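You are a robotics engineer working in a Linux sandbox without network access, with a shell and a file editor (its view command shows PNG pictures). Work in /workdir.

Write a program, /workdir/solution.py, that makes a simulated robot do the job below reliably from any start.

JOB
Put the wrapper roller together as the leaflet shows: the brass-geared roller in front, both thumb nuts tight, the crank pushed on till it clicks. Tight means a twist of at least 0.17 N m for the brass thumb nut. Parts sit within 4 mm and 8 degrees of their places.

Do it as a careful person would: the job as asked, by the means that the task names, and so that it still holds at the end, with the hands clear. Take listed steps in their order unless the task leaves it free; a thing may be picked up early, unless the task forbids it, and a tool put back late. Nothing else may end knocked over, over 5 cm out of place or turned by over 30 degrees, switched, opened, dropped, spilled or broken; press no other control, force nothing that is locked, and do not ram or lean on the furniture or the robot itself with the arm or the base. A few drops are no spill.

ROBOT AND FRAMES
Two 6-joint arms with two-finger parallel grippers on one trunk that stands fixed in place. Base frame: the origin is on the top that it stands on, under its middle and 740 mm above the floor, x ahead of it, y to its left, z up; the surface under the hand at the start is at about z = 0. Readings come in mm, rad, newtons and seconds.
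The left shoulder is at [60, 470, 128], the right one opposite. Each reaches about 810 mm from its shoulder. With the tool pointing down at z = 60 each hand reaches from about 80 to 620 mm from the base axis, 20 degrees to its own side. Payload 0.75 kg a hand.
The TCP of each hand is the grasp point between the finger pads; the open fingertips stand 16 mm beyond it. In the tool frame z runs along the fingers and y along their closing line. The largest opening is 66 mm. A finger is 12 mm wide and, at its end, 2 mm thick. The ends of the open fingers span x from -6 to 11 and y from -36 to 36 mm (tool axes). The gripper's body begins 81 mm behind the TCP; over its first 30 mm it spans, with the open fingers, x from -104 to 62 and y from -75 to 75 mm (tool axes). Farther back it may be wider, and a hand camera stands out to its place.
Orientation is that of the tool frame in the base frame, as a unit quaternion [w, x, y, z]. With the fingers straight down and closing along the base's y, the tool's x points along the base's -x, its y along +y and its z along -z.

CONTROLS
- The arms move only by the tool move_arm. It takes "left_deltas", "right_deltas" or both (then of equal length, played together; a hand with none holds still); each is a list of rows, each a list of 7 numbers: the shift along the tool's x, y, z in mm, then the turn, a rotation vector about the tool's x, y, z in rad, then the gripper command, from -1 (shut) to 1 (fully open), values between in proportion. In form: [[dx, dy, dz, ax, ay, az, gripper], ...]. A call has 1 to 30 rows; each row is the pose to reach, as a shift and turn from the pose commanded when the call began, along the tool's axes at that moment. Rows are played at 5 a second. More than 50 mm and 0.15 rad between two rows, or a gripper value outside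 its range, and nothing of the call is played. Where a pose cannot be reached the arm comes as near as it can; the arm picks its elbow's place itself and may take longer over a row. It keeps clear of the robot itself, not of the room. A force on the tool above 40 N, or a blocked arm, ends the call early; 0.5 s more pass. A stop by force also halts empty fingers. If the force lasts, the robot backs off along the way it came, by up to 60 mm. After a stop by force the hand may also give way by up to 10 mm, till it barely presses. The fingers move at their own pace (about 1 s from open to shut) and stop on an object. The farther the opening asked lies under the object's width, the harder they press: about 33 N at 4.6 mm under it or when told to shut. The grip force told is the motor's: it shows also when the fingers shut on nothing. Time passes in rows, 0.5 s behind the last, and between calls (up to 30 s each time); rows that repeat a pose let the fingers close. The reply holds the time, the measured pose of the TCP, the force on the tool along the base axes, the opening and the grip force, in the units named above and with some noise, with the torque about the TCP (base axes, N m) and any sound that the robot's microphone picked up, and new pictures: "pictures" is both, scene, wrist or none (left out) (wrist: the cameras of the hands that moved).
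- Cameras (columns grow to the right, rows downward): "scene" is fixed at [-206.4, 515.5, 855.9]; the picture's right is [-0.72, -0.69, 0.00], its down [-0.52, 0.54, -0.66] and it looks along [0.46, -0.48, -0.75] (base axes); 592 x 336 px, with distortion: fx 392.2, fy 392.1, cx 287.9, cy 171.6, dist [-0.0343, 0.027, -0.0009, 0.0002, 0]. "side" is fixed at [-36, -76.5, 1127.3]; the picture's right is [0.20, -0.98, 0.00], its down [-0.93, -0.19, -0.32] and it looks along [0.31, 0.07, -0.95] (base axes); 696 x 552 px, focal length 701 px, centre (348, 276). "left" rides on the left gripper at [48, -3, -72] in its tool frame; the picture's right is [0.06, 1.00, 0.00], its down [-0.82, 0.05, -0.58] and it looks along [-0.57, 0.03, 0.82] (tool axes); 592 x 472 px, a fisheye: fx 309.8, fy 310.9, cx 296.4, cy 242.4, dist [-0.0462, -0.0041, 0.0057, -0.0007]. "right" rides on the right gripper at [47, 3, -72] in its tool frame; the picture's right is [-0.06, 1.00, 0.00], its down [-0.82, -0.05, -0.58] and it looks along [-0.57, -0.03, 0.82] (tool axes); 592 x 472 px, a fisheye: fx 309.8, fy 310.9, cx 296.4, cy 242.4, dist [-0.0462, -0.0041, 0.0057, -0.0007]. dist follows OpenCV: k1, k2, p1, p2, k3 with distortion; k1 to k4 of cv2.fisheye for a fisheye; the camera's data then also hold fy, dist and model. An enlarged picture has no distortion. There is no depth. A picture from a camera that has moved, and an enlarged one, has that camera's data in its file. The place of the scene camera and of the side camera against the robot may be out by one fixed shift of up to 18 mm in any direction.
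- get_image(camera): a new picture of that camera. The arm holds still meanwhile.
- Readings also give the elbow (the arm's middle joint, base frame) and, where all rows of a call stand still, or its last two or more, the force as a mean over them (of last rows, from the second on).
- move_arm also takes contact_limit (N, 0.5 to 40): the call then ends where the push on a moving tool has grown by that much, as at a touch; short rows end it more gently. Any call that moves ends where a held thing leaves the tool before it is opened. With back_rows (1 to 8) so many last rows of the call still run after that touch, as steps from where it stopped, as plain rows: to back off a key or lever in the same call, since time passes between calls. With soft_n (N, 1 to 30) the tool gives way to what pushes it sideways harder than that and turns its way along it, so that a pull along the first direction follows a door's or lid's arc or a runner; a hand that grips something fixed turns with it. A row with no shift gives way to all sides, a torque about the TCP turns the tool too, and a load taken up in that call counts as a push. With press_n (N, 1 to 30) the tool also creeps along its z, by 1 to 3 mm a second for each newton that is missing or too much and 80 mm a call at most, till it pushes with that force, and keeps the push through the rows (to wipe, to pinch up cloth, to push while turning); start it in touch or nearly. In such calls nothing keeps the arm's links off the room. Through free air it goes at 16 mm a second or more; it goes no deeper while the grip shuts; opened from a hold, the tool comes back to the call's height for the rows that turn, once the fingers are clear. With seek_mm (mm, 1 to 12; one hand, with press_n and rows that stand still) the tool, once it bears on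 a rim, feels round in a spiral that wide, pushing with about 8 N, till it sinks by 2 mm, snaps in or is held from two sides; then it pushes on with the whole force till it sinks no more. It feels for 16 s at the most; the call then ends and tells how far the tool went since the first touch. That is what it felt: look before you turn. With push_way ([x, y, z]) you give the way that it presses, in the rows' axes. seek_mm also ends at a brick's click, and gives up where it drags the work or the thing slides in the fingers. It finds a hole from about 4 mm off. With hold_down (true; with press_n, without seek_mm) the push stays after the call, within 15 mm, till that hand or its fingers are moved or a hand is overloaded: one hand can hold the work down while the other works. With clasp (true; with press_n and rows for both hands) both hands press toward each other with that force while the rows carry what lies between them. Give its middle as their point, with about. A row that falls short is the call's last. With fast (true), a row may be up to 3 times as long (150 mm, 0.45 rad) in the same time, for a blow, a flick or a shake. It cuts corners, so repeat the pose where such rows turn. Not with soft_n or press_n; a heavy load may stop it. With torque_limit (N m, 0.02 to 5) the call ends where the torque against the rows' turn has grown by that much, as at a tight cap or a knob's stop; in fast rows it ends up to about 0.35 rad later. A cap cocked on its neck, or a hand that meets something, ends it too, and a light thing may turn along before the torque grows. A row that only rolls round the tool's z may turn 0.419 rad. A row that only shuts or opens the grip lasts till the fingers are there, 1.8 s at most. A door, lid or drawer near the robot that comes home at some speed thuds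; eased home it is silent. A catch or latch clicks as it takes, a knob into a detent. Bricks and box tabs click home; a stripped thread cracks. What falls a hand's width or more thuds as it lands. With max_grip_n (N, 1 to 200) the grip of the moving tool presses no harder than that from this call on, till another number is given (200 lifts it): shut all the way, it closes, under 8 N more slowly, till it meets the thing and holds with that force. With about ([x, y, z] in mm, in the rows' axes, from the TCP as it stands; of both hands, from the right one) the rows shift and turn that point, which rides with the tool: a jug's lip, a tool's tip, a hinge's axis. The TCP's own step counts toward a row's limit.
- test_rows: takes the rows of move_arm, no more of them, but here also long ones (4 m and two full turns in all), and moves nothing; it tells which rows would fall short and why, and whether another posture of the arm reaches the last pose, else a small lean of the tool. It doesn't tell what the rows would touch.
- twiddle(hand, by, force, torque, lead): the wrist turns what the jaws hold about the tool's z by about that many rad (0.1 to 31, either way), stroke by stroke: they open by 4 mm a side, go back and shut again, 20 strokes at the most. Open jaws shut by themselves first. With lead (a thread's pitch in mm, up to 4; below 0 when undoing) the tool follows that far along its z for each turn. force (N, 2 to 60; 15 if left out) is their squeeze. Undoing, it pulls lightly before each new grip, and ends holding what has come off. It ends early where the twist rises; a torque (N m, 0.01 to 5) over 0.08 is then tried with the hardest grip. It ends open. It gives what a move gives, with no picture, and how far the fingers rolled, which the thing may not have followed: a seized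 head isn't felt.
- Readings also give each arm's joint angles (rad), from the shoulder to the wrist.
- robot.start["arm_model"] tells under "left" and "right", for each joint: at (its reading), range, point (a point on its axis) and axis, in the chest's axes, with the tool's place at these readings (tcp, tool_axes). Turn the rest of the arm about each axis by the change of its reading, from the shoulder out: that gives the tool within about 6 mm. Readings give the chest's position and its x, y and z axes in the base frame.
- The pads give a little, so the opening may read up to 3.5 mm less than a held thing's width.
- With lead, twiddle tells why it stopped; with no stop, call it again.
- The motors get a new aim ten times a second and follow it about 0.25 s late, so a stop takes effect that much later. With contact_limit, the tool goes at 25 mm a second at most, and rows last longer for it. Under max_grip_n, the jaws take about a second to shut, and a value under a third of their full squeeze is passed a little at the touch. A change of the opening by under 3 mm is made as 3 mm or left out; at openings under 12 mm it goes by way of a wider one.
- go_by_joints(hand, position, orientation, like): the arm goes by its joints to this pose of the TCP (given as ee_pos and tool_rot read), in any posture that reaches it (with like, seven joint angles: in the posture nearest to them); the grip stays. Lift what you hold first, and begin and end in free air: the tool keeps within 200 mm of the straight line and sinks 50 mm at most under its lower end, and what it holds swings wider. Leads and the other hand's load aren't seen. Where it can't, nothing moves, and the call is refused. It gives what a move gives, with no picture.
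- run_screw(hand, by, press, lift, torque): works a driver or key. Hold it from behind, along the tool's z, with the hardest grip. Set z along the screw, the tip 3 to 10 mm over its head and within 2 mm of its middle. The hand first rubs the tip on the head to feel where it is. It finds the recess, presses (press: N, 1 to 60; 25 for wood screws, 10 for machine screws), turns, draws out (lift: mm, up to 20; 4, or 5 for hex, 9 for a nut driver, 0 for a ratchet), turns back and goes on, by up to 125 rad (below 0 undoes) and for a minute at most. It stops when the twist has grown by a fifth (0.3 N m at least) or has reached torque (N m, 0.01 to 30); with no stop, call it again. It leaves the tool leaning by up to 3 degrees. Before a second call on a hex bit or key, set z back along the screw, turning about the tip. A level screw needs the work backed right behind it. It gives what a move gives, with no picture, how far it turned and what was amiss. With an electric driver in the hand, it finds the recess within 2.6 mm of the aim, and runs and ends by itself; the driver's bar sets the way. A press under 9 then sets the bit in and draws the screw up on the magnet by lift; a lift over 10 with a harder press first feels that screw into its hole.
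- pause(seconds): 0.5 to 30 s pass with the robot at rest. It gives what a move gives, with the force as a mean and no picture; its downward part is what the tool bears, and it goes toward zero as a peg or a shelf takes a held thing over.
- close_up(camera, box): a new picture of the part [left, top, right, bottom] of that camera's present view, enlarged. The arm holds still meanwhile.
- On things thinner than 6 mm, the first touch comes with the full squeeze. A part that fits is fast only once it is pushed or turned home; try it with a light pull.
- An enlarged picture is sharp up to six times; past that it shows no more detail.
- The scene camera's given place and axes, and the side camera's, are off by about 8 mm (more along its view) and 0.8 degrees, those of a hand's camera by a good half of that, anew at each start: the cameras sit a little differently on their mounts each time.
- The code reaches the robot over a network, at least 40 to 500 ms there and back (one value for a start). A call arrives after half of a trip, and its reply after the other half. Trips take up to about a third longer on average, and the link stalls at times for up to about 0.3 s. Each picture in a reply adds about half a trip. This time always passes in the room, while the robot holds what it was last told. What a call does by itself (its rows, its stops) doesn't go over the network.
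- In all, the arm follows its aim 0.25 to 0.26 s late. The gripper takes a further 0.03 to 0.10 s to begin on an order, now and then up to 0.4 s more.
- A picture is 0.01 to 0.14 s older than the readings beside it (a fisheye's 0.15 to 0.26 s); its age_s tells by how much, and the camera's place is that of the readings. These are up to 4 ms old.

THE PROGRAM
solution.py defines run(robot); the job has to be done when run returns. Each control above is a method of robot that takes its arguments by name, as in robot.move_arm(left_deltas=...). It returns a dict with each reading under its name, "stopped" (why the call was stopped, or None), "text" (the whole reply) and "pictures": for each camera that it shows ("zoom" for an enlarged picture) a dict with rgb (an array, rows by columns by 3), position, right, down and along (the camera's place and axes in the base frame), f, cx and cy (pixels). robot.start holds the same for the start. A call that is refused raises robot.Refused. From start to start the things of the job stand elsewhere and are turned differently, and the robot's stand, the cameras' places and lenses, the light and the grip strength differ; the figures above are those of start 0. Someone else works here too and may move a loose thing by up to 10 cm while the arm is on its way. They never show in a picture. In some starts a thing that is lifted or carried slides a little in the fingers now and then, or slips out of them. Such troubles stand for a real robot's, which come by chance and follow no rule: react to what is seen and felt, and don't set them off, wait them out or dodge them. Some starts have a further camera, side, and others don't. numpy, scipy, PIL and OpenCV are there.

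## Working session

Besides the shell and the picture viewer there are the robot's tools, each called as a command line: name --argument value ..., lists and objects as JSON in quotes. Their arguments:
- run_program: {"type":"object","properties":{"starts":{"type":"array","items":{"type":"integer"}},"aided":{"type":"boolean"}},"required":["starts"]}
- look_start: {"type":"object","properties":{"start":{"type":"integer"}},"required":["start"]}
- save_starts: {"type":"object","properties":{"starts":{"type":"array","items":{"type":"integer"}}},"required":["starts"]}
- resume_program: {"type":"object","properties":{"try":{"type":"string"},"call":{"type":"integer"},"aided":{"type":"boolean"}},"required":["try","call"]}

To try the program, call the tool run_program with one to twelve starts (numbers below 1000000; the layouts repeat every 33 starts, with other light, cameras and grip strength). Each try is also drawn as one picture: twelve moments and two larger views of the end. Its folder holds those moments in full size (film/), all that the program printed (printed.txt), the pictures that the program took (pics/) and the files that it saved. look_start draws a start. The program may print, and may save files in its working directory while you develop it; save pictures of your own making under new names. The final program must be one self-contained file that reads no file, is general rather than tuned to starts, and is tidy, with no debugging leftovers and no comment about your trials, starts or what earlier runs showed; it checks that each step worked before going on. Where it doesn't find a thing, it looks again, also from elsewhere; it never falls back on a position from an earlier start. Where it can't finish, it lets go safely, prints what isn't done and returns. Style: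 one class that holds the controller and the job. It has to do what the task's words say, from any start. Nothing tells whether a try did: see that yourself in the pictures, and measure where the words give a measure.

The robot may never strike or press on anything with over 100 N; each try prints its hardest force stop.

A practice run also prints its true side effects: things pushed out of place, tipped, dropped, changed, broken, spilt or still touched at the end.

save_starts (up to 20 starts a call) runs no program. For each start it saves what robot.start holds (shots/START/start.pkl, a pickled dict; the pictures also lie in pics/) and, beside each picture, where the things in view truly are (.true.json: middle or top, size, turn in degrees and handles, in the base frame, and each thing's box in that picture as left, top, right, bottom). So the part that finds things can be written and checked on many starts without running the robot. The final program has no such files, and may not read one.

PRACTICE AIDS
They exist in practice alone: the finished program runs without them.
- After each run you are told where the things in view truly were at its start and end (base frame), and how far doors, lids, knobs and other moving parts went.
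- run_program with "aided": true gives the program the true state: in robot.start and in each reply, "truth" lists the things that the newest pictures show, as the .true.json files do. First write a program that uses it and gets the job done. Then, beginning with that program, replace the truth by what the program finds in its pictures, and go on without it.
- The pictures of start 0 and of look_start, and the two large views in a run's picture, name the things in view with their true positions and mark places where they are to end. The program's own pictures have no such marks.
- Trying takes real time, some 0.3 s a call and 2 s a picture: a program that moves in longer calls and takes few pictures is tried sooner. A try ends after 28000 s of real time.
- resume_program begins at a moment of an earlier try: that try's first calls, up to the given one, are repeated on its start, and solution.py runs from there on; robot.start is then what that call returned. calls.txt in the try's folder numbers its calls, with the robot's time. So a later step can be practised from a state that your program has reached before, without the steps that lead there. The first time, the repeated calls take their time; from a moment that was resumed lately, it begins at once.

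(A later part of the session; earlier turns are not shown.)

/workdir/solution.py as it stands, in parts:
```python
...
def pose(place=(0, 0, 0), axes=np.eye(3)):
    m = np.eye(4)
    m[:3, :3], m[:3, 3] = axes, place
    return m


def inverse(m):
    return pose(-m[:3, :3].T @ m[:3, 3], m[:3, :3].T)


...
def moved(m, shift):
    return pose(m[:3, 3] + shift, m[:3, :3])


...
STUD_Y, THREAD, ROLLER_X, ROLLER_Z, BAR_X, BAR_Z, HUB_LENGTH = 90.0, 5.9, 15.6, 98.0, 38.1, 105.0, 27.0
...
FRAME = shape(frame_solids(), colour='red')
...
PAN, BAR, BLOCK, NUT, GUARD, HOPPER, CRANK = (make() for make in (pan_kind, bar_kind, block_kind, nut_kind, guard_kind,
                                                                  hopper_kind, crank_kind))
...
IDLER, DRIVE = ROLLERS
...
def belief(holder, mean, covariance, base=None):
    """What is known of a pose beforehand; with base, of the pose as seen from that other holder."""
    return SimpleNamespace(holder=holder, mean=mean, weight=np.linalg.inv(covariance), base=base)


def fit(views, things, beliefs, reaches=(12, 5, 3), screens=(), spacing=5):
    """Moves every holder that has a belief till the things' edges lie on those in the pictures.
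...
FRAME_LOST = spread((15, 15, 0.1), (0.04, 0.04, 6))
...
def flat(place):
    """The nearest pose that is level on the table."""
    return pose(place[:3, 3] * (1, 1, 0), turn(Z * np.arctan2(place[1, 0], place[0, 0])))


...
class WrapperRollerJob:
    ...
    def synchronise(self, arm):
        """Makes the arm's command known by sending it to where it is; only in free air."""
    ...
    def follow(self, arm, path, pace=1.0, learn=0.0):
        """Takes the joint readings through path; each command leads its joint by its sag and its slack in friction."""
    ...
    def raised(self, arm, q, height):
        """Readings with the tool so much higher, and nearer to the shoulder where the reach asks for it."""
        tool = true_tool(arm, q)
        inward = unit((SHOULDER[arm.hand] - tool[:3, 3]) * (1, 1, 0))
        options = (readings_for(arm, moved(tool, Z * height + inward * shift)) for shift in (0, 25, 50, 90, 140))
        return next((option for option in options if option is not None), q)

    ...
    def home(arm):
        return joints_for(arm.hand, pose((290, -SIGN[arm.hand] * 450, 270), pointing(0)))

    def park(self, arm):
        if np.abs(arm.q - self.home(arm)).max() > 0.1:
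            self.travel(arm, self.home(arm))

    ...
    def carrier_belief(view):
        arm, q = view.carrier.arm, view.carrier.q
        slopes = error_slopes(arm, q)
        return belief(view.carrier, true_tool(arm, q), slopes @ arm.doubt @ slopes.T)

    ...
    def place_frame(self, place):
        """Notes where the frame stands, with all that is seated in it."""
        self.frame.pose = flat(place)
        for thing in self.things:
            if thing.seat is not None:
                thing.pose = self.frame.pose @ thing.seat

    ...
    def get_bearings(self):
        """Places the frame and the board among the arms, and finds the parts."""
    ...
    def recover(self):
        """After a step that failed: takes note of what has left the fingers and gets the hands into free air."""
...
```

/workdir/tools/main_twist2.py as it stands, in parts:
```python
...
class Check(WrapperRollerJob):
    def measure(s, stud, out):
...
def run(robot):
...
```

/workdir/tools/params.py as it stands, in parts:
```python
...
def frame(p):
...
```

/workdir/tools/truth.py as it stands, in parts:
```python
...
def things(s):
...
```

run_program --starts '[495,496,498,501,502,503,507,510,516,518,524,526]' --aided false

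```text
start 495: the program ran to its end; ended at 1512 s after 749 calls; force stops 0; side effects: none; picture: runs/070_start495/film.png
truly, at the start (base frame, mm): steel flour pan middle [225.0, 285.0, 18.0], turned -153.0 degrees; white wiper bar middle [515.0, -290.0, 23.0], turned -90.0 degrees; drive roller middle [490.0, 281.0, 25.0], turned 0.0 degrees; blue bearing block middle [294.0, 120.0, 23.0], turned -176.0 degrees; white wiper bar middle [559.0, -355.0, 4.0], turned 87.0 degrees; idler roller middle [420.0, 292.0, 25.0], turned 0.0 degrees; blue bearing block middle [225.0, 32.0, 19.0], turned 83.0 degrees; yellow hopper middle [180.0, -300.0, 26.0], turned -51.0 degrees; grey gear guard middle [375.0, -195.0, 58.0], turned -90.0 degrees; brass thumb nut middle [275.0, -85.0, 17.0], turned -90.0 degrees; brass thumb nut middle [269.0, -139.0, 17.0], turned -77.0 degrees; crank middle [400.0, -317.0, 19.0], turned 0.0 degrees; red roller frame middle [415.0, 14.0, 77.0], turned -90.0 degrees; green drying board middle [385.0, 0.0, 11.0], turned -90.0 degrees; wrapper roller leaflet middle [640.0, 68.0, 133.0], turned -90.0 degrees
truly, at the end (base frame, mm): steel flour pan middle [413.0, 2.0, 31.0], turned 90.0 degrees; white wiper bar middle [453.0, 0.0, 105.0], turned -90.0 degrees; drive roller middle [399.0, -2.0, 98.0], turned 0.0 degrees; blue bearing block middle [415.0, -89.0, 118.0], turned 90.0 degrees; white wiper bar middle [377.0, 1.0, 105.0], turned 90.0 degrees; idler roller middle [431.0, 6.0, 98.0], turned 180.0 degrees; blue bearing block middle [415.0, 90.0, 118.0], turned 90.0 degrees; yellow hopper middle [416.0, 0.0, 134.0], turned 90.0 degrees; grey gear guard middle [414.0, 115.0, 71.0], turned -90.0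 degrees; brass thumb nut middle [415.0, -90.0, 142.0], turned 146.0 degrees; brass thumb nut middle [415.0, 90.0, 142.0], turned -87.0 degrees; crank middle [399.0, -144.0, 70.0], turned 0.0 degrees; delivery label middle [295.0, -650.0, 75.0], turned -90.0 degrees; label feeder middle [321.0, -650.0, 38.0], turned -90.0 degrees; prawn dumpling pack middle [125.0, -665.0, 20.0], turned -87.0 degrees; chicken dumpling pack middle [25.0, -665.0, 20.0], turned -87.0 degrees
Mishap: the block is not where it was
The wrapper roller is put together.

start 496: the program ran to its end; ended at 1318 s after 852 calls; force stops 0; side effects: none; picture: runs/070_start496/film.png
truly, at the start (base frame, mm): steel flour pan middle [241.0, 323.0, 18.0], turned -166.0 degrees; white wiper bar middle [515.0, -290.0, 23.0], turned -90.0 degrees; drive roller middle [490.0, 281.0, 25.0], turned 0.0 degrees; blue bearing block middle [172.0, -135.0, 15.0], turned -54.0 degrees; white wiper bar middle [470.0, -290.0, 23.0], turned -90.0 degrees; idler roller middle [420.0, 292.0, 25.0], turned 0.0 degrees; blue bearing block middle [169.0, 82.0, 15.0], turned -106.0 degrees; yellow hopper middle [208.0, -315.0, 26.0], turned -119.0 degrees; grey gear guard middle [375.0, -195.0, 58.0], turned -90.0 degrees; brass thumb nut middle [265.0, -43.0, 17.0], turned -132.0 degrees; brass thumb nut middle [279.0, -183.0, 17.0], turned -178.0 degrees; crank middle [400.0, -317.0, 19.0], turned 0.0 degrees; red roller frame middle [415.0, 14.0, 77.0], turned -90.0 degrees; green drying board middle [385.0, 0.0, 11.0], turned -90.0 degrees; wrapper roller leaflet middle [637.0, 0.0, 133.0], turned -90.0 degrees
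truly, at the end (base frame, mm): steel flour pan middle [413.0, 1.0, 31.0], turned 90.0 degrees; white wiper bar middle [377.0, 0.0, 105.0], turned -90.0 degrees; drive roller middle [399.0, -2.0, 98.0], turned 180.0 degrees; blue bearing block middle [415.0, -90.0, 118.0], turned 90.0 degrees; white wiper bar middle [452.0, 0.0, 105.0], turned -90.0 degrees; idler roller middle [430.0, 6.0, 98.0], turned 180.0 degrees; blue bearing block middle [415.0, 91.0, 118.0], turned -90.0 degrees; yellow hopper middle [414.0, 0.0, 134.0], turned -89.0 degrees; grey gear guard middle [415.0, 115.0, 71.0], turned -90.0 degrees; brass thumb nut middle [415.0, 90.0, 142.0], turned -78.0 degrees; brass thumb nut middle [415.0, -90.0, 142.0], turned 119.0 degrees; crank middle [399.0, -144.0, 70.0], turned 1.0 degrees; delivery label middle [295.0, -650.0, 75.0], turned -90.0 degrees; label feeder middle [321.0, -650.0, 38.0], turned -90.0 degrees; prawn dumpling pack middle [125.0, -665.0, 20.0], turned -87.0 degrees; chicken dumpling pack middle [25.0, -665.0, 20.0], turned -87.0 degrees
Mishap: a nut did not get tight
The wrapper roller is put together.

start 498: the program ran to its end; ended at 1182 s after 732 calls; force stops 0; side effects: none; picture: runs/070_start498/film.png
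truly, at the start (base frame, mm): steel flour pan middle [274.0, 395.0, 18.0], turned 43.0 degrees; white wiper bar middle [536.0, -331.0, 23.0], turned 114.0 degrees; drive roller middle [490.0, 281.0, 25.0], turned 0.0 degrees; blue bearing block middle [262.0, 213.0, 23.0], turned 5.0 degrees; white wiper bar middle [470.0, -290.0, 23.0], turned -90.0 degrees; idler roller middle [420.0, 292.0, 25.0], turned 0.0 degrees; blue bearing block middle [159.0, 18.0, 15.0], turned 86.0 degrees; yellow hopper middle [205.0, -322.0, 26.0], turned -117.0 degrees; grey gear guard middle [375.0, -195.0, 58.0], turned -90.0 degrees; brass thumb nut middle [282.0, -74.0, 17.0], turned -77.0 degrees; brass thumb nut middle [263.0, -189.0, 17.0], turned -112.0 degrees; crank middle [400.0, -317.0, 19.0], turned 0.0 degrees; delivery label middle [295.0, -650.0, 75.0], turned -90.0 degrees; label feeder middle [321.0, -650.0, 38.0], turned -90.0 degrees; prawn dumpling pack middle [125.0, -665.0, 20.0], turned -87.0 degrees; red roller frame middle [415.0, 14.0, 77.0], turned -90.0 degrees
truly, at the end (base frame, mm): steel flour pan middle [413.0, 1.0, 31.0], turned -90.0 degrees; white wiper bar middle [377.0, 1.0, 105.0], turned -90.0 degrees; drive roller middle [399.0, -2.0, 98.0], turned 0.0 degrees; blue bearing block middle [415.0, 90.0, 118.0], turned 90.0 degrees; white wiper bar middle [453.0, 1.0, 105.0], turned -90.0 degrees; idler roller middle [431.0, 7.0, 98.0], turned 180.0 degrees; blue bearing block middle [415.0, -89.0, 118.0], turned 90.0 degrees; yellow hopper middle [414.0, -1.0, 134.0], turned -90.0 degrees; grey gear guard middle [414.0, 115.0, 71.0], turned -90.0 degrees; brass thumb nut middle [415.0, 90.0, 142.0], turned -75.0 degrees; brass thumb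 nut middle [415.0, -90.0, 142.0], turned -154.0 degrees; crank middle [400.0, -144.0, 70.0], turned 4.0 degrees; delivery label middle [295.0, -650.0, 75.0], turned -90.0 degrees; label feeder middle [321.0, -650.0, 38.0], turned -90.0 degrees; prawn dumpling pack middle [125.0, -665.0, 20.0], turned -87.0 degrees
Mishap: the idler is not where it was
The wrapper roller is put together.

start 501: the program ran to its end; ended at 1387 s after 870 calls; force stops 0; side effects: none; picture: runs/070_start501/film.png
truly, at the start (base frame, mm): steel flour pan middle [267.0, 343.0, 18.0], turned 145.0 degrees; white wiper bar middle [490.0, -397.0, 23.0], turned 83.0 degrees; drive roller middle [490.0, 281.0, 25.0], turned 0.0 degrees; blue bearing block middle [127.0, -63.0, 15.0], turned -2.0 degrees; white wiper bar middle [557.0, -356.0, 15.0], turned 96.0 degrees; idler roller middle [420.0, 292.0, 25.0], turned 0.0 degrees; blue bearing block middle [266.0, 113.0, 23.0], turned 25.0 degrees; yellow hopper middle [213.0, -334.0, 26.0], turned -116.0 degrees; grey gear guard middle [375.0, -195.0, 58.0], turned -90.0 degrees; brass thumb nut middle [274.0, -109.0, 17.0], turned -139.0 degrees; brass thumb nut middle [275.0, -155.0, 17.0], turned -90.0 degrees; crank middle [400.0, -317.0, 19.0], turned 0.0 degrees; delivery label middle [295.0, -650.0, 75.0], turned -90.0 degrees; label feeder middle [321.0, -650.0, 38.0], turned -90.0 degrees; red roller frame middle [415.0, 14.0, 77.0], turned -90.0 degrees; green drying board middle [385.0, 0.0, 11.0], turned -90.0 degrees
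truly, at the end (base frame, mm): steel flour pan middle [414.0, 1.0, 31.0], turned -90.0 degrees; white wiper bar middle [453.0, 0.0, 105.0], turned 90.0 degrees; drive roller middle [399.0, -2.0, 98.0], turned 0.0 degrees; blue bearing block middle [415.0, -90.0, 119.0], turned 90.0 degrees; white wiper bar middle [377.0, 1.0, 105.0], turned 90.0 degrees; idler roller middle [431.0, 5.0, 98.0], turned 180.0 degrees; blue bearing block middle [415.0, 91.0, 118.0], turned -90.0 degrees; yellow hopper middle [415.0, -1.0, 134.0], turned -90.0 degrees; grey gear guard middle [416.0, 115.0, 71.0], turned -91.0 degrees; brass thumb nut middle [415.0, 90.0, 142.0], turned -77.0 degrees; brass thumb nut middle [415.0, -90.0, 142.0], turned 102.0 degrees; crank middle [400.0, -144.0, 70.0], turned 2.0 degrees; delivery label middle [295.0, -650.0, 75.0], turned -90.0 degrees; label feeder middle [321.0, -650.0, 38.0], turned -90.0 degrees; prawn dumpling pack middle [125.0, -665.0, 20.0], turned -87.0 degrees
Mishap: a nut did not get tight
The wrapper roller is put together.

start 502: the program ran to its end; ended at 1259 s after 747 calls; force stops 0; side effects: none; picture: runs/070_start502/film.png
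truly, at the start (base frame, mm): steel flour pan middle [212.0, 306.0, 17.0], turned 17.0 degrees; white wiper bar middle [515.0, -290.0, 23.0], turned -90.0 degrees; drive roller middle [490.0, 281.0, 25.0], turned 0.0 degrees; blue bearing block middle [274.0, -15.0, 23.0], turned -99.0 degrees; white wiper bar middle [489.0, -336.0, 23.0], turned 88.0 degrees; idler roller middle [420.0, 292.0, 25.0], turned 0.0 degrees; blue bearing block middle [127.0, 80.0, 15.0], turned 104.0 degrees; yellow hopper middle [255.0, -294.0, 30.0], turned -169.0 degrees; grey gear guard middle [375.0, -195.0, 58.0], turned -90.0 degrees; brass thumb nut middle [262.0, -59.0, 17.0], turned 14.0 degrees; brass thumb nut middle [275.0, -155.0, 17.0], turned -90.0 degrees; crank middle [400.0, -317.0, 19.0], turned 0.0 degrees; red roller frame middle [415.0, 14.0, 77.0], turned -90.0 degrees; green drying board middle [385.0, 0.0, 11.0], turned -90.0 degrees; wrapper roller leaflet middle [637.0, 0.0, 133.0], turned -90.0 degrees
truly, at the end (base frame, mm): steel flour pan middle [413.0, 0.0, 31.0], turned -90.0 degrees; white wiper bar middle [377.0, -1.0, 105.0], turned -90.0 degrees; drive roller middle [399.0, -2.0, 98.0], turned 0.0 degrees; blue bearing block middle [414.0, 91.0, 118.0], turned -90.0 degrees; white wiper bar middle [452.0, 1.0, 105.0], turned 90.0 degrees; idler roller middle [431.0, 7.0, 98.0], turned 180.0 degrees; blue bearing block middle [414.0, -90.0, 118.0], turned -90.0 degrees; yellow hopper middle [414.0, -1.0, 134.0], turned -90.0 degrees; grey gear guard middle [415.0, 115.0, 71.0], turned -90.0 degrees; brass thumb nut middle [415.0, 90.0, 142.0], turned 91.0 degrees; brass thumb nut middle [415.0, -90.0, 142.0], turned 53.0 degrees; crank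 middle [400.0, -144.0, 70.0], turned 0.0 degrees; delivery label middle [295.0, -650.0, 75.0], turned -90.0 degrees; label feeder middle [321.0, -650.0, 38.0], turned -90.0 degrees; prawn dumpling pack middle [125.0, -665.0, 20.0], turned -87.0 degrees; chicken dumpling pack middle [25.0, -665.0, 20.0], turned -87.0 degrees
Mishap: the fingers did not shut on the block
The wrapper roller is put together.

start 503: the program ran to its end; ended at 1230 s after 709 calls; force stops 0; side effects: none; picture: runs/070_start503/film.png
truly, at the start (base frame, mm): steel flour pan middle [216.0, 292.0, 18.0], turned -172.0 degrees; white wiper bar middle [465.0, -340.0, 23.0], turned -90.0 degrees; drive roller middle [440.0, 231.0, 25.0], turned 0.0 degrees; blue bearing block middle [139.0, -155.0, 15.0], turned 73.0 degrees; white wiper bar middle [420.0, -340.0, 23.0], turned -90.0 degrees; idler roller middle [370.0, 242.0, 25.0], turned 0.0 degrees; blue bearing block middle [128.0, -232.0, 15.0], turned 129.0 degrees; yellow hopper middle [212.0, -401.0, 30.0], turned -68.0 degrees; grey gear guard middle [325.0, -245.0, 58.0], turned -90.0 degrees; brass thumb nut middle [225.0, -135.0, 17.0], turned -90.0 degrees; brass thumb nut middle [225.0, -205.0, 17.0], turned -90.0 degrees; crank middle [350.0, -367.0, 19.0], turned 0.0 degrees; red roller frame middle [365.0, -36.0, 77.0], turned -90.0 degrees; green drying board middle [335.0, -50.0, 11.0], turned -90.0 degrees; delivery label middle [245.0, -700.0, 75.0], turned -90.0 degrees; wrapper roller leaflet middle [590.0, -66.0, 133.0], turned -90.0 degrees
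truly, at the end (base frame, mm): steel flour pan middle [363.0, -50.0, 31.0], turned -90.0 degrees; white wiper bar middle [403.0, -50.0, 105.0], turned 90.0 degrees; drive roller middle [349.0, -52.0, 98.0], turned 0.0 degrees; blue bearing block middle [365.0, -140.0, 118.0], turned -90.0 degrees; white wiper bar middle [327.0, -50.0, 105.0], turned -90.0 degrees; idler roller middle [381.0, -45.0, 98.0], turned 180.0 degrees; blue bearing block middle [364.0, 39.0, 118.0], turned -90.0 degrees; yellow hopper middle [366.0, -50.0, 134.0], turned 90.0 degrees; grey gear guard middle [365.0, 64.0, 71.0], turned -90.0 degrees; brass thumb nut middle [365.0, -140.0, 142.0], turned -105.0 degrees; brass thumb nut middle [365.0, 40.0, 142.0], turned 103.0 degrees; crank middle [349.0, -194.0, 70.0], turned -180.0 degrees; delivery label middle [245.0, -700.0, 75.0], turned -90.0 degrees; label feeder middle [271.0, -700.0, 38.0], turned -90.0 degrees; prawn dumpling pack middle [75.0, -715.0, 20.0], turned -87.0 degrees
The wrapper roller is put together.

start 507: the program ran to its end; ended at 1252 s after 752 calls; force stops 0; side effects: none; picture: runs/070_start507/film.png
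truly, at the start (base frame, mm): steel flour pan middle [307.0, 354.0, 18.0], turned -176.0 degrees; white wiper bar middle [515.0, -290.0, 23.0], turned -90.0 degrees; drive roller middle [490.0, 281.0, 25.0], turned 0.0 degrees; blue bearing block middle [151.0, -46.0, 15.0], turned -75.0 degrees; white wiper bar middle [470.0, -290.0, 23.0], turned -90.0 degrees; idler roller middle [420.0, 292.0, 25.0], turned 0.0 degrees; blue bearing block middle [274.0, 184.0, 23.0], turned 175.0 degrees; yellow hopper middle [199.0, -313.0, 26.0], turned 47.0 degrees; grey gear guard middle [375.0, -195.0, 58.0], turned -90.0 degrees; brass thumb nut middle [275.0, -85.0, 17.0], turned -90.0 degrees; brass thumb nut middle [295.0, -172.0, 17.0], turned 2.0 degrees; crank middle [400.0, -317.0, 19.0], turned 0.0 degrees; delivery label middle [295.0, -650.0, 75.0], turned -90.0 degrees; red roller frame middle [415.0, 14.0, 77.0], turned -90.0 degrees; label feeder middle [321.0, -650.0, 38.0], turned -90.0 degrees; green drying board middle [385.0, 0.0, 11.0], turned -90.0 degrees
truly, at the end (base frame, mm): steel flour pan middle [413.0, -1.0, 31.0], turned 90.0 degrees; white wiper bar middle [376.0, 1.0, 105.0], turned -90.0 degrees; drive roller middle [399.0, -2.0, 98.0], turned 0.0 degrees; blue bearing block middle [414.0, -90.0, 118.0], turned 90.0 degrees; white wiper bar middle [453.0, 0.0, 105.0], turned -90.0 degrees; idler roller middle [430.0, 6.0, 98.0], turned 180.0 degrees; blue bearing block middle [414.0, 90.0, 118.0], turned -90.0 degrees; yellow hopper middle [415.0, 0.0, 134.0], turned 90.0 degrees; grey gear guard middle [415.0, 114.0, 71.0], turned -90.0 degrees; brass thumb nut middle [415.0, 90.0, 142.0], turned -124.0 degrees; brass thumb nut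 middle [415.0, -90.0, 142.0], turned 115.0 degrees; crank middle [399.0, -144.0, 70.0], turned 180.0 degrees; delivery label middle [295.0, -650.0, 75.0], turned -90.0 degrees; label feeder middle [321.0, -650.0, 38.0], turned -90.0 degrees; prawn dumpling pack middle [125.0, -665.0, 20.0], turned -87.0 degrees
The wrapper roller is put together.

start 510: the program ran to its end; ended at 1376 s after 770 calls; force stops 0; side effects: none; picture: runs/070_start510/film.png
truly, at the start (base frame, mm): steel flour pan middle [256.0, 292.0, 18.0], turned 77.0 degrees; white wiper bar middle [465.0, -340.0, 23.0], turned -90.0 degrees; drive roller middle [440.0, 231.0, 25.0], turned 0.0 degrees; blue bearing block middle [116.0, -180.0, 15.0], turned 168.0 degrees; white wiper bar middle [271.0, -451.0, 23.0], turned -94.0 degrees; idler roller middle [370.0, 242.0, 25.0], turned 0.0 degrees; blue bearing block middle [144.0, -70.0, 15.0], turned -172.0 degrees; yellow hopper middle [142.0, -306.0, 27.0], turned 169.0 degrees; grey gear guard middle [325.0, -245.0, 58.0], turned -90.0 degrees; brass thumb nut middle [229.0, -162.0, 17.0], turned 56.0 degrees; brass thumb nut middle [225.0, -205.0, 17.0], turned -90.0 degrees; crank middle [350.0, -367.0, 19.0], turned 0.0 degrees; red roller frame middle [365.0, -36.0, 77.0], turned -90.0 degrees; green drying board middle [335.0, -50.0, 11.0], turned -90.0 degrees; wrapper roller leaflet middle [591.0, -42.0, 133.0], turned -89.0 degrees
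truly, at the end (base frame, mm): steel flour pan middle [363.0, -51.0, 31.0], turned -90.0 degrees; white wiper bar middle [402.0, -51.0, 105.0], turned 90.0 degrees; drive roller middle [349.0, -52.0, 98.0], turned 0.0 degrees; blue bearing block middle [364.0, -141.0, 118.0], turned 90.0 degrees; white wiper bar middle [327.0, -51.0, 105.0], turned 90.0 degrees; idler roller middle [380.0, -45.0, 98.0], turned 180.0 degrees; blue bearing block middle [365.0, 41.0, 118.0], turned 90.0 degrees; yellow hopper middle [366.0, -50.0, 134.0], turned -90.0 degrees; grey gear guard middle [365.0, 64.0, 71.0], turned -90.0 degrees; brass thumb nut middle [365.0, -140.0, 142.0], turned 43.0 degrees; brass thumb nut middle [365.0, 40.0, 142.0], turned 1.0 degrees; crank middle [350.0, -194.0, 70.0], turned 0.0 degrees; delivery label middle [245.0, -700.0, 75.0], turned -90.0 degrees; label feeder middle [271.0, -700.0, 38.0], turned -90.0 degrees; prawn dumpling pack middle [75.0, -715.0, 20.0], turned -87.0 degrees
Mishap: the idler is not where it was
Mishap: the drive roller is not where it was
Mishap: the left hand was pushed aside
Mishap: the left hand was pushed aside
The wrapper roller is put together.

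start 516: the program ran to its end; ended at 1339 s after 810 calls; force stops 0; side effects: none; picture: runs/070_start516/film.png
truly, at the start (base frame, mm): steel flour pan middle [276.0, 277.0, 18.0], turned -22.0 degrees; white wiper bar middle [515.0, -290.0, 23.0], turned -90.0 degrees; drive roller middle [490.0, 281.0, 25.0], turned 0.0 degrees; blue bearing block middle [169.0, 65.0, 15.0], turned -151.0 degrees; white wiper bar middle [470.0, -290.0, 23.0], turned -90.0 degrees; idler roller middle [420.0, 292.0, 25.0], turned 0.0 degrees; blue bearing block middle [248.0, -201.0, 23.0], turned 101.0 degrees; yellow hopper middle [229.0, -411.0, 26.0], turned -94.0 degrees; grey gear guard middle [375.0, -195.0, 58.0], turned -90.0 degrees; brass thumb nut middle [275.0, -85.0, 17.0], turned -90.0 degrees; brass thumb nut middle [284.0, -144.0, 17.0], turned 166.0 degrees; crank middle [400.0, -317.0, 19.0], turned 0.0 degrees; red roller frame middle [415.0, 14.0, 77.0], turned -90.0 degrees; green drying board middle [385.0, 0.0, 11.0], turned -90.0 degrees; wrapper roller leaflet middle [637.0, 0.0, 133.0], turned -90.0 degrees
truly, at the end (base frame, mm): steel flour pan middle [414.0, 2.0, 31.0], turned 90.0 degrees; white wiper bar middle [378.0, 0.0, 105.0], turned -90.0 degrees; drive roller middle [400.0, -2.0, 98.0], turned 0.0 degrees; blue bearing block middle [415.0, 91.0, 118.0], turned 90.0 degrees; white wiper bar middle [453.0, 0.0, 105.0], turned -90.0 degrees; idler roller middle [431.0, 6.0, 98.0], turned 180.0 degrees; blue bearing block middle [415.0, -90.0, 118.0], turned -90.0 degrees; yellow hopper middle [416.0, 0.0, 134.0], turned 91.0 degrees; grey gear guard middle [415.0, 115.0, 71.0], turned -90.0 degrees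; brass thumb nut middle [415.0, -90.0, 142.0], turned 55.0 degrees; brass thumb nut middle [415.0, 90.0, 142.0], turned 148.0 degrees; crank middle [400.0, -144.0, 70.0], turned 2.0 degrees; delivery label middle [295.0, -650.0, 75.0], turned -90.0 degrees; label feeder middle [321.0, -650.0, 38.0], turned -90.0 degrees; prawn dumpling pack middle [125.0, -665.0, 20.0], turned -87.0 degrees; chicken dumpling pack middle [25.0, -665.0, 20.0], turned -87.0 degrees
Mishap: a nut did not get tight
The wrapper roller is put together.

start 518: the program ran to its end; ended at 1405 s after 766 calls; force stops 0; side effects: none; picture: runs/070_start518/film.png
truly, at the start (base frame, mm): steel flour pan middle [271.0, 327.0, 18.0], turned -117.0 degrees; white wiper bar middle [550.0, -363.0, 15.0], turned 85.0 degrees; drive roller middle [490.0, 281.0, 25.0], turned 0.0 degrees; blue bearing block middle [256.0, 171.0, 23.0], turned 41.0 degrees; white wiper bar middle [470.0, -290.0, 23.0], turned -90.0 degrees; idler roller middle [420.0, 292.0, 25.0], turned 0.0 degrees; blue bearing block middle [133.0, -32.0, 15.0], turned 72.0 degrees; yellow hopper middle [235.0, -337.0, 30.0], turned 2.0 degrees; grey gear guard middle [375.0, -195.0, 58.0], turned -90.0 degrees; brass thumb nut middle [283.0, -16.0, 17.0], turned 21.0 degrees; brass thumb nut middle [264.0, -137.0, 17.0], turned -35.0 degrees; crank middle [400.0, -317.0, 19.0], turned 0.0 degrees; red roller frame middle [415.0, 14.0, 77.0], turned -90.0 degrees; green drying board middle [385.0, 0.0, 11.0], turned -90.0 degrees; wrapper roller leaflet middle [637.0, 0.0, 133.0], turned -90.0 degrees
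truly, at the end (base frame, mm): steel flour pan middle [414.0, -1.0, 31.0], turned 90.0 degrees; white wiper bar middle [376.0, 0.0, 105.0], turned 90.0 degrees; drive roller middle [399.0, -2.0, 98.0], turned 0.0 degrees; blue bearing block middle [415.0, -90.0, 118.0], turned 90.0 degrees; white wiper bar middle [453.0, 0.0, 105.0], turned -90.0 degrees; idler roller middle [430.0, 5.0, 98.0], turned 180.0 degrees; blue bearing block middle [415.0, 91.0, 118.0], turned -90.0 degrees; yellow hopper middle [415.0, 0.0, 134.0], turned 90.0 degrees; grey gear guard middle [415.0, 115.0, 71.0], turned -90.0 degrees; brass thumb nut middle [415.0, 90.0, 142.0], turned 160.0 degrees; brass thumb nut middle [415.0, -90.0, 142.0], turned 169.0 degrees; crank middle [400.0, -144.0, 70.0], turned 172.0 degrees; delivery label middle [295.0, -650.0, 75.0], turned -90.0 degrees; label feeder middle [321.0, -650.0, 38.0], turned -90.0 degrees; prawn dumpling pack middle [125.0, -665.0, 20.0], turned -87.0 degrees; chicken dumpling pack middle [25.0, -665.0, 20.0], turned -87.0 degrees
The wrapper roller is put together.

start 524: the program ran to its end; ended at 1496 s after 793 calls; force stops 0; side effects: none; picture: runs/070_start524/film.png
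truly, at the start (base frame, mm): steel flour pan middle [265.0, 388.0, 18.0], turned 75.0 degrees; white wiper bar middle [515.0, -290.0, 23.0], turned -90.0 degrees; drive roller middle [490.0, 281.0, 25.0], turned 0.0 degrees; blue bearing block middle [130.0, 10.0, 15.0], turned -173.0 degrees; white wiper bar middle [470.0, -290.0, 23.0], turned -90.0 degrees; idler roller middle [420.0, 292.0, 25.0], turned 0.0 degrees; blue bearing block middle [97.0, -102.0, 15.0], turned -62.0 degrees; yellow hopper middle [222.0, -381.0, 26.0], turned 109.0 degrees; grey gear guard middle [375.0, -195.0, 58.0], turned -90.0 degrees; brass thumb nut middle [260.0, -116.0, 17.0], turned 126.0 degrees; brass thumb nut middle [259.0, -159.0, 17.0], turned 95.0 degrees; crank middle [400.0, -317.0, 19.0], turned 0.0 degrees; red roller frame middle [415.0, 14.0, 77.0], turned -90.0 degrees; green drying board middle [385.0, 0.0, 11.0], turned -90.0 degrees; wrapper roller leaflet middle [639.0, 13.0, 133.0], turned -90.0 degrees
truly, at the end (base frame, mm): steel flour pan middle [415.0, -1.0, 31.0], turned -90.0 degrees; white wiper bar middle [377.0, 1.0, 105.0], turned -90.0 degrees; drive roller middle [399.0, -2.0, 98.0], turned 0.0 degrees; blue bearing block middle [414.0, -90.0, 118.0], turned -90.0 degrees; white wiper bar middle [453.0, 1.0, 105.0], turned -90.0 degrees; idler roller middle [430.0, 8.0, 98.0], turned 180.0 degrees; blue bearing block middle [414.0, 92.0, 118.0], turned 90.0 degrees; yellow hopper middle [414.0, 0.0, 134.0], turned -90.0 degrees; grey gear guard middle [414.0, 115.0, 71.0], turned -90.0 degrees; brass thumb nut middle [415.0, 91.0, 142.0], turned 118.0 degrees; brass thumb nut middle [415.0, -89.0, 142.0], turned 88.0 degrees; crank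 middle [398.0, -144.0, 70.0], turned 178.0 degrees; delivery label middle [295.0, -650.0, 75.0], turned -90.0 degrees; label feeder middle [321.0, -650.0, 38.0], turned -90.0 degrees; prawn dumpling pack middle [125.0, -665.0, 20.0], turned -87.0 degrees; chicken dumpling pack middle [25.0, -665.0, 20.0], turned -87.0 degrees
Mishap: the idler is not where it was
The wrapper roller is put together.

start 526: the program ran to its end; ended at 1286 s after 816 calls; force stops 0; side effects: none; picture: runs/070_start526/film.png
truly, at the start (base frame, mm): steel flour pan middle [244.0, 320.0, 18.0], turned -66.0 degrees; white wiper bar middle [515.0, -290.0, 23.0], turned -90.0 degrees; drive roller middle [490.0, 281.0, 25.0], turned 0.0 degrees; blue bearing block middle [134.0, -36.0, 15.0], turned 9.0 degrees; white wiper bar middle [470.0, -290.0, 23.0], turned -90.0 degrees; idler roller middle [420.0, 292.0, 25.0], turned 0.0 degrees; blue bearing block middle [128.0, -141.0, 15.0], turned -86.0 degrees; yellow hopper middle [213.0, -323.0, 26.0], turned -96.0 degrees; grey gear guard middle [375.0, -195.0, 58.0], turned -90.0 degrees; brass thumb nut middle [259.0, -101.0, 17.0], turned -14.0 degrees; brass thumb nut middle [275.0, -155.0, 17.0], turned -90.0 degrees; crank middle [400.0, -317.0, 19.0], turned 0.0 degrees; red roller frame middle [415.0, 14.0, 77.0], turned -90.0 degrees; green drying board middle [385.0, 0.0, 11.0], turned -90.0 degrees; wrapper roller leaflet middle [637.0, 0.0, 133.0], turned -90.0 degrees
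truly, at the end (base frame, mm): steel flour pan middle [413.0, 0.0, 31.0], turned 90.0 degrees; white wiper bar middle [377.0, 0.0, 105.0], turned -90.0 degrees; drive roller middle [399.0, -2.0, 98.0], turned 0.0 degrees; blue bearing block middle [414.0, 91.0, 118.0], turned -90.0 degrees; white wiper bar middle [453.0, 1.0, 105.0], turned -90.0 degrees; idler roller middle [431.0, 7.0, 98.0], turned 180.0 degrees; blue bearing block middle [414.0, -90.0, 118.0], turned 90.0 degrees; yellow hopper middle [415.0, 0.0, 134.0], turned 90.0 degrees; grey gear guard middle [415.0, 115.0, 71.0], turned -89.0 degrees; brass thumb nut middle [415.0, 90.0, 142.0], turned 45.0 degrees; brass thumb nut middle [415.0, -90.0, 142.0], turned 154.0 degrees; crank middle [399.0, -144.0, 70.0], turned 2.0 degrees; delivery label middle [295.0, -650.0, 75.0], turned -90.0 degrees; label feeder middle [321.0, -650.0, 38.0], turned -90.0 degrees; prawn dumpling pack middle [125.0, -665.0, 20.0], turned -87.0 degrees; chicken dumpling pack middle [25.0, -665.0, 20.0], turned -87.0 degrees
Mishap: the idler is not where it was
Mishap: the guard did not go in
The wrapper roller is put together.
```

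```bash
cd /workdir; ls runs/070_start496 | head; cat tools/main_twist2.py; grep -c "did not get tight" runs/062_*/log.txt; python3 - <<'E'
import numpy as np
# true end middles from the tool's reply: pan, rear bar, front bar, drive, idler, block-, block+, hopper, guard, nut-, nut+, crank
E={495:(415,0,[(413,2,31),(453,0,105),(377,1,105),(399,-2,98),(431,6,98),(415,-89,118),(415,90,118),(416,0,134),(414,115,71),(415,-90,142),(415,90,142),(399,-144,70)]),
496:(415,0,[(413,1,31),(452,0,105),(377,0,105),(399,-2,98),(430,6,98),(415,-90,118),(415,91,118),(414,0,134),(415,115,71),(415,-90,142),(415,90,142),(399,-144,70)]),
498:(415,0,[(413,1,31),(453,1,105),(377,1,105),(399,-2,98),(431,7,98),(415,-89,118),(415,90,118),(414,-1,134),(414,115,71),(415,-90,142),(415,90,142),(400,-144,70)]),
501:(415,0,[(414,1,31),(453,0,105),(377,1,105),(399,-2,98),(431,5,98),(415,-90,119),(415,91,118),(415,-1,134),(416,115,71),(415,-90,142),(415,90,142),(400,-144,70)]),
502:(415,0,[(413,0,31),(452,1,105),(377,-1,105),(399,-2,98),(431,7,98),(414,-90,118),(414,91,118),(414,-1,134),(415,115,71),(415,-90,142),(415,90,142),(400,-144,70)]),
503:(365,-50,[(363,-50,31),(403,-50,105),(327,-50,105),(349,-52,98),(381,-45,98),(365,-140,118),(364,39,118),(366,-50,134),(365,64,71),(365,-140,142),(365,40,142),(349,-194,70)]),
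507:(415,0,[(413,-1,31),(453,0,105),(376,1,105),(399,-2,98),(430,6,98),(414,-90,118),(414,90,118),(415,0,134),(415,114,71),(415,-90,142),(415,90,142),(399,-144,70)]),
510:(365,-50,[(363,-51,31),(402,-51,105),(327,-51,105),(349,-52,98),(380,-45,98),(364,-141,118),(365,41,118),(366,-50,134),(365,64,71),(365,-140,142),(365,40,142),(350,-194,70)]),
516:(415,0,[(414,2,31),(453,0,105),(378,0,105),(400,-2,98),(431,6,98),(415,-90,118),(415,91,118),(416,0,134),(415,115,71),(415,-90,142),(415,90,142),(400,-144,70)]),
518:(415,0,[(414,-1,31),(453,0,105),(376,0,105),(399,-2,98),(430,5,98),(415,-90,118),(415,91,118),(415,0,134),(415,115,71),(415,-90,142),(415,90,142),(400,-144,70)]),
524:(415,0,[(415,-1,31),(453,1,105),(377,1,105),(399,-2,98),(430,8,98),(414,-90,118),(414,92,118),(414,0,134),(414,115,71),(415,-89,142),(415,91,142),(398,-144,70)]),
526:(415,0,[(413,0,31),(453,1,105),(377,0,105),(399,-2,98),(431,7,98),(414,-90,118),(414,91,118),(415,0,134),(415,115,71),(415,-90,142),(415,90,142),(399,-144,70)])}
N=np.array([(0,0,31),(38,0,105),(-38,0,105),(-15.6,-4,98),(15.6,7,98),(0,-90,118.5),(0,90,118.5),(0,0,133.5),(0,115,70.5),(0,-90,142),(0,90,142),(-15.6,-146,70)])
nm='pan bar bar drive idler block block hopper guard nut nut crank'.split()
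for s,(x,y,P) in E.items():
    d=np.linalg.norm(np.array(P)-(x,y,0)-N,axis=1); print(s,'worst %.1f mm'%d.max(),nm[d.argmax()])
E
```

```text
calls.txt
film
film.png
pics
printed.txt
solution.py
import sys; sys.path.insert(0, '/workdir')
import final_061 as F
from final_061 import *
class Check(WrapperRollerJob):
    def measure(s, stud, out):
        seat = moved(stud, -Z * THREAD); arm, hold = s.wrench(seat)
        s.park(s.other(arm)); arm.opening = 46
        s.travel(arm, s.reach(arm, s.frame.pose @ hold @ pose(-Z * 15))); s.study(s.look(arm))
        tool = s.frame.pose @ hold @ pose(axes=turn(Z * 2.5))
        s.roll(arm, 2.5)
        s.settle(arm, tool, tool[:3, 2], 1.0, tries=5); s.relax(arm)
        def tq(): return -np.dot(s.reply[arm.hand + '_ft_torque'], arm.read[:3, 2])
        def yaw():
            T = s.robot.get_image(camera=arm.hand)['truth']
            n = [t for t in T if 'nut' in t['name'].split()]
            return min(n, key=lambda t: abs(t['centre'][1] - tool[1, 3]))['yaw']
        y0 = yaw()
        def creep(n, tag, d, stop):
            rows = []
            for k in range(n):
                s.roll(arm, d); t = [tq()]; s.note(s.robot.pause(seconds=0.5)); t.append(tq())
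                y = (yaw() - y0 + 180) % 360 - 180
                rows.append('%.2f@%d' % (np.mean(t), y))
                if abs(tq()) > 0.55 or stop(y): break
            print(arm.hand, tag, ' '.join(rows), file=out, flush=True)
        s.set_fingers(arm, 0)
        creep(30, 'undo', -0.06, lambda y: y >= 42)
        creep(24, 'redo', 0.06, lambda y: y <= 0)
        s.set_fingers(arm, 38); s.relax(arm)
        s.follow(arm, [s.raised(arm, arm.q, 15), s.raised(arm, arm.q, 50)], 0.4)
def run(robot):
    s = Check(robot); out = open('twist.txt', 'w')
    try:
        for arm in s.arms: s.synchronise(arm)
        for arm in s.arms: s.park(arm)
        s.get_bearings()
        for sort in LEAFLET_ORDER:
            s.mount(sort)
            if sort is NUT: break
        for stud in NUT.seats:
            try: s.measure(stud, out)
            except RuntimeError as e:
                print('measure:', e); s.recover()
    except Exception as e:
        print('Stopped:', repr(e))
495 worst 2.8 mm pan
496 worst 2.2 mm pan
498 worst 2.2 mm pan
501 worst 2.1 mm crank
502 worst 2.1 mm crank
503 worst 2.0 mm drive
507 worst 2.2 mm pan
510 worst 2.2 mm pan
516 worst 2.2 mm pan
518 worst 2.1 mm idler
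524 worst 2.4 mm crank
526 worst 2.0 mm drivegrep: runs/062_*/log.txt: No such file or directory
```

View /workdir/runs/070_start518/film.png

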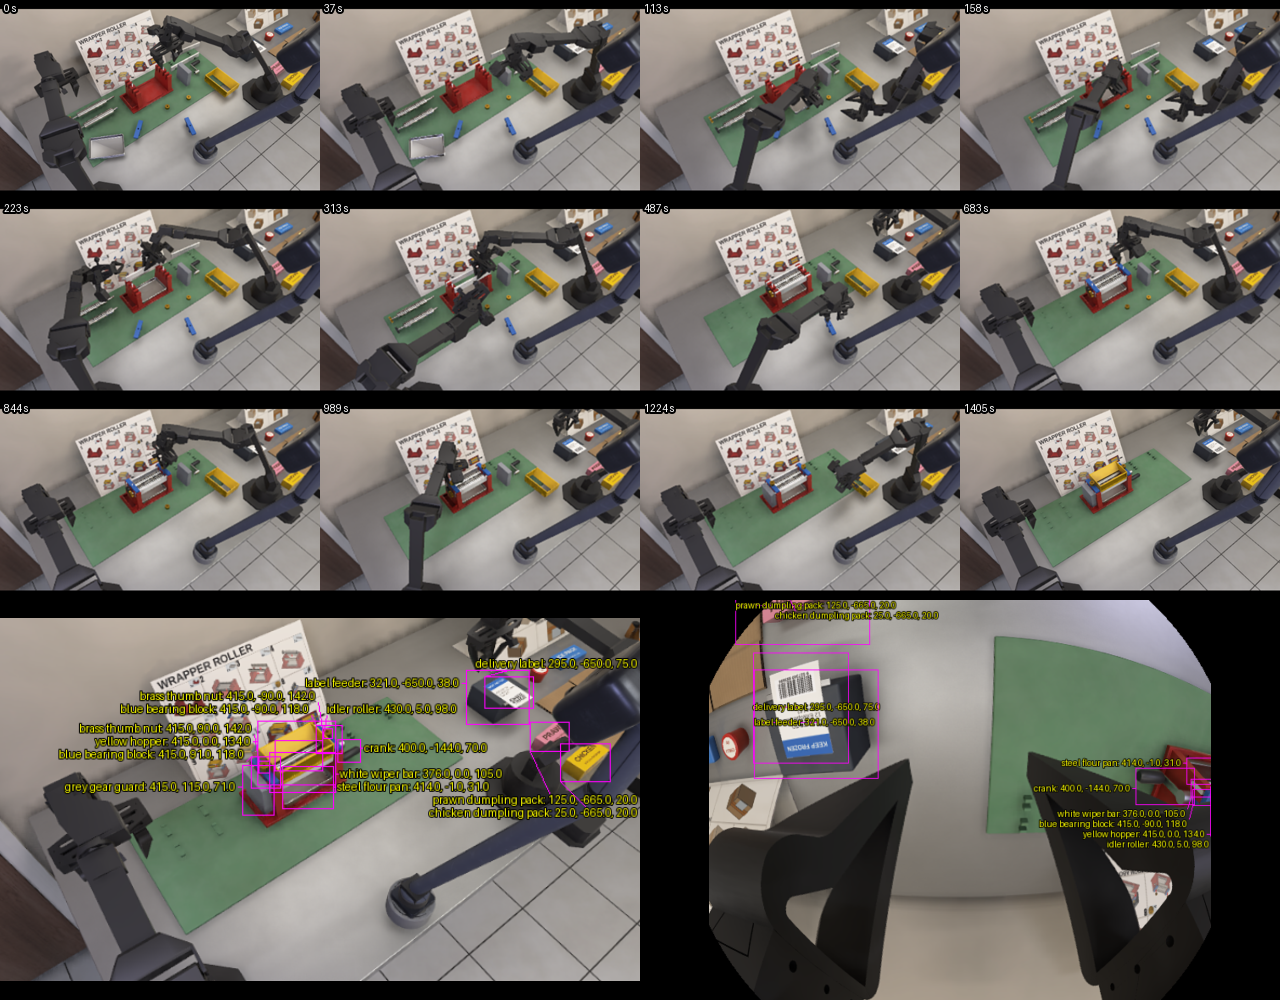

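View /workdir/runs/070_start510/film.png

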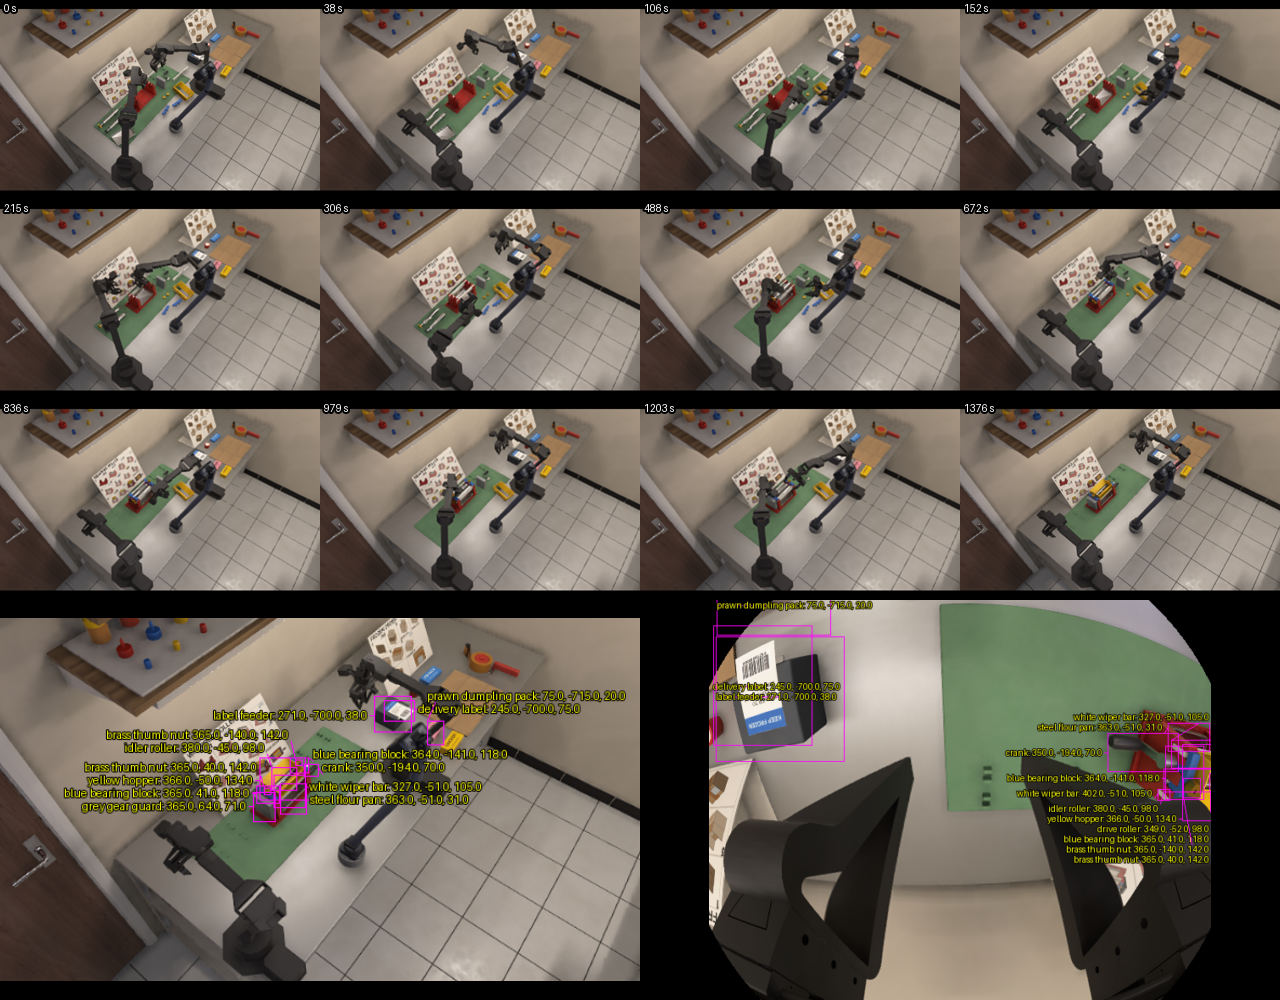

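```bash
cd /workdir && grep -H "" runs/062_*/printed.txt | cut -c1-120; for s in 496 501 516; do echo == $s; python3 - <<E
L=[l.split() for l in open('/workdir/runs/070_start$s/calls.txt') if l[0].isdigit()]
im=[int(l[0]) for l in L if l[-1]=='get_image']
print([(a,b) for a,b in zip(im,im[1:]) if b-a>24], len(L))
E
done; cat runs/062_*/twist.txt | head -4 | cut -c1-330
```

```text
runs/062_start412/printed.txt:Mishap: the right arm was stopped: stopped in row 6 (right hand): the held thing left the 
runs/062_start412/printed.txt:Mishap: the left arm was stopped: stopped in row 5 (left hand): the held thing left the to
runs/062_start412/printed.txt:Mishap: the left arm was stopped: stopped in row 1 (left hand): the held thing left the to
runs/062_start412/printed.txt:Mishap: a nut did not get tight
runs/062_start412/printed.txt:Mishap: a nut did not get tight
runs/062_start423/printed.txt:Mishap: the bar is not in its seat
== 496
[(304, 329), (422, 480), (525, 579), (805, 831)] 852
== 501
[(422, 484), (491, 525), (581, 635)] 870
== 516
[(408, 460), (514, 577), (584, 613), (768, 793)] 810
left undo -0.36@2 -0.31@5 -0.26@9 -0.17@12 -0.18@16 -0.14@19 -0.12@23 -0.11@26 -0.09@30 -0.09@33 -0.12@37 -0.08@41 -0.10@44
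left redo 0.07@41 0.09@38 0.08@35 0.07@32 0.13@28 0.10@25 0.10@22 0.13@19 0.15@16 0.20@13 0.26@10 0.24@8 0.29@6 0.32@4 0.41@2 0.45@0
right undo -0.26@0 -0.23@0 -0.22@0 -0.14@1 -0.13@1 -0.24@1 -0.37@1 -0.35@4 -0.28@8 -0.23@11 -0.16@15 -0.13@18 -0.13@22 -0.12@25 -0.10@29 -0.13@32 -0.09@36 -0.12@40 -0.14@43
right redo 0.11@40 0.09@37 0.10@34 0.10@30 0.10@27 0.08@24 0.13@21 0.14@17 0.21@14 0.28@11 0.32@9 0.31@7 0.43@5 0.42@2 0.43@0
```

```bash
cd /workdir && python3 - <<'E'
s=open('tools/main_twist2.py').read().replace('final_061','final_067')
s=s[:s.index('def run(robot):')]+'''def run(robot):
    s = Check(robot); out = open('twist.txt', 'w')
    done = [(PAN,0),(BAR,0),(BAR,1),(IDLER,0),(DRIVE,0),(BLOCK,0),(BLOCK,1),(NUT,0),(NUT,1)]
    seat = lambda so, k: moved(so.seats[k], -Z * THREAD * (so is NUT))
    def find_frame(view):
        known = s.carrier_belief(view); found = []
        for dx, dy in itertools.product((0,15,-15), repeat=2):
            place = pose((415+dx, dy, 0)); frame, view.carrier.pose = SimpleNamespace(form=FRAME, pose=place), known.mean
            for r in ((20,10),(5,3)):
                screens = [SimpleNamespace(form=so.form, pose=frame.pose @ seat(so,k)) for so, k in done]
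                fit([view], [frame], [known, belief(frame, place, FRAME_LOST)], r, screens)
            found.append((frame.support, flat(frame.pose), inverse(frame.pose) @ view.carrier.pose))
        return max(found, key=lambda o: o[0])[1:]
    gauge, centre = s.set_gauge, s.centre_gauge
    def set_gauge(views, sightings):
        gauge(views, sightings)
        for so, k in done: s.things.append(SimpleNamespace(sort=so, form=so.form, pose=s.frame.pose @ seat(so,k), seat=seat(so,k), tight=True, propped=False))
    def centre_gauge(): centre(); s.place_frame(s.frame.pose)
    s.find_frame, s.set_gauge, s.centre_gauge = find_frame, set_gauge, centre_gauge
    try:
        for arm in s.arms: s.synchronise(arm)
        for arm in s.arms:
            if np.abs(arm.q - s.home(arm)).max() > 0.3: s.follow(arm, [s.raised(arm, arm.q, 80)], 0.6)
        for arm in s.arms: s.park(arm)
        s.get_bearings()
        for stud in NUT.seats:
            try: s.measure(stud, out)
            except RuntimeError as e:
                print('measure:', e); s.recover()
    except Exception as e:
        print('Stopped:', repr(e))
'''
open('tools/main_twist3.py','w').write(s)
E
cp tools/main_twist3.py solution.py
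for p in "496 579" "501 635" "516 613"; do set -- $p; echo == $1; awk -v a=$2 '$1>=a-3 && $1<=a+7' runs/070_start$1/calls.txt | tr '\n' ';'; echo; done
```

```text
== 496
576 945.1 s move_arm;577 946.3 s move_arm;578 947.4 s pause;579 947.4 s get_image;580 951.6 s move_arm;581 954.3 s move_arm;582 955.4 s pause;583 955.4 s get_image;584 958.7 s move_arm;585 963.7 s move_arm;586 964.7 s move_arm;
== 501
632 1045.0 s move_arm;633 1046.2 s move_arm;634 1047.3 s pause;635 1047.4 s get_image;636 1054.9 s move_arm;637 1055.7 s move_arm;638 1058.4 s move_arm;639 1059.5 s pause;640 1059.6 s get_image;641 1061.2 s move_arm;642 1062.7 s move_arm;
== 516
610 1030.9 s move_arm;611 1033.0 s move_arm;612 1034.2 s pause;613 1034.3 s get_image;614 1041.9 s move_arm;615 1042.8 s move_arm;616 1045.7 s move_arm;617 1046.8 s pause;618 1046.9 s get_image;619 1048.6 s move_arm;620 1050.1 s move_arm;
```

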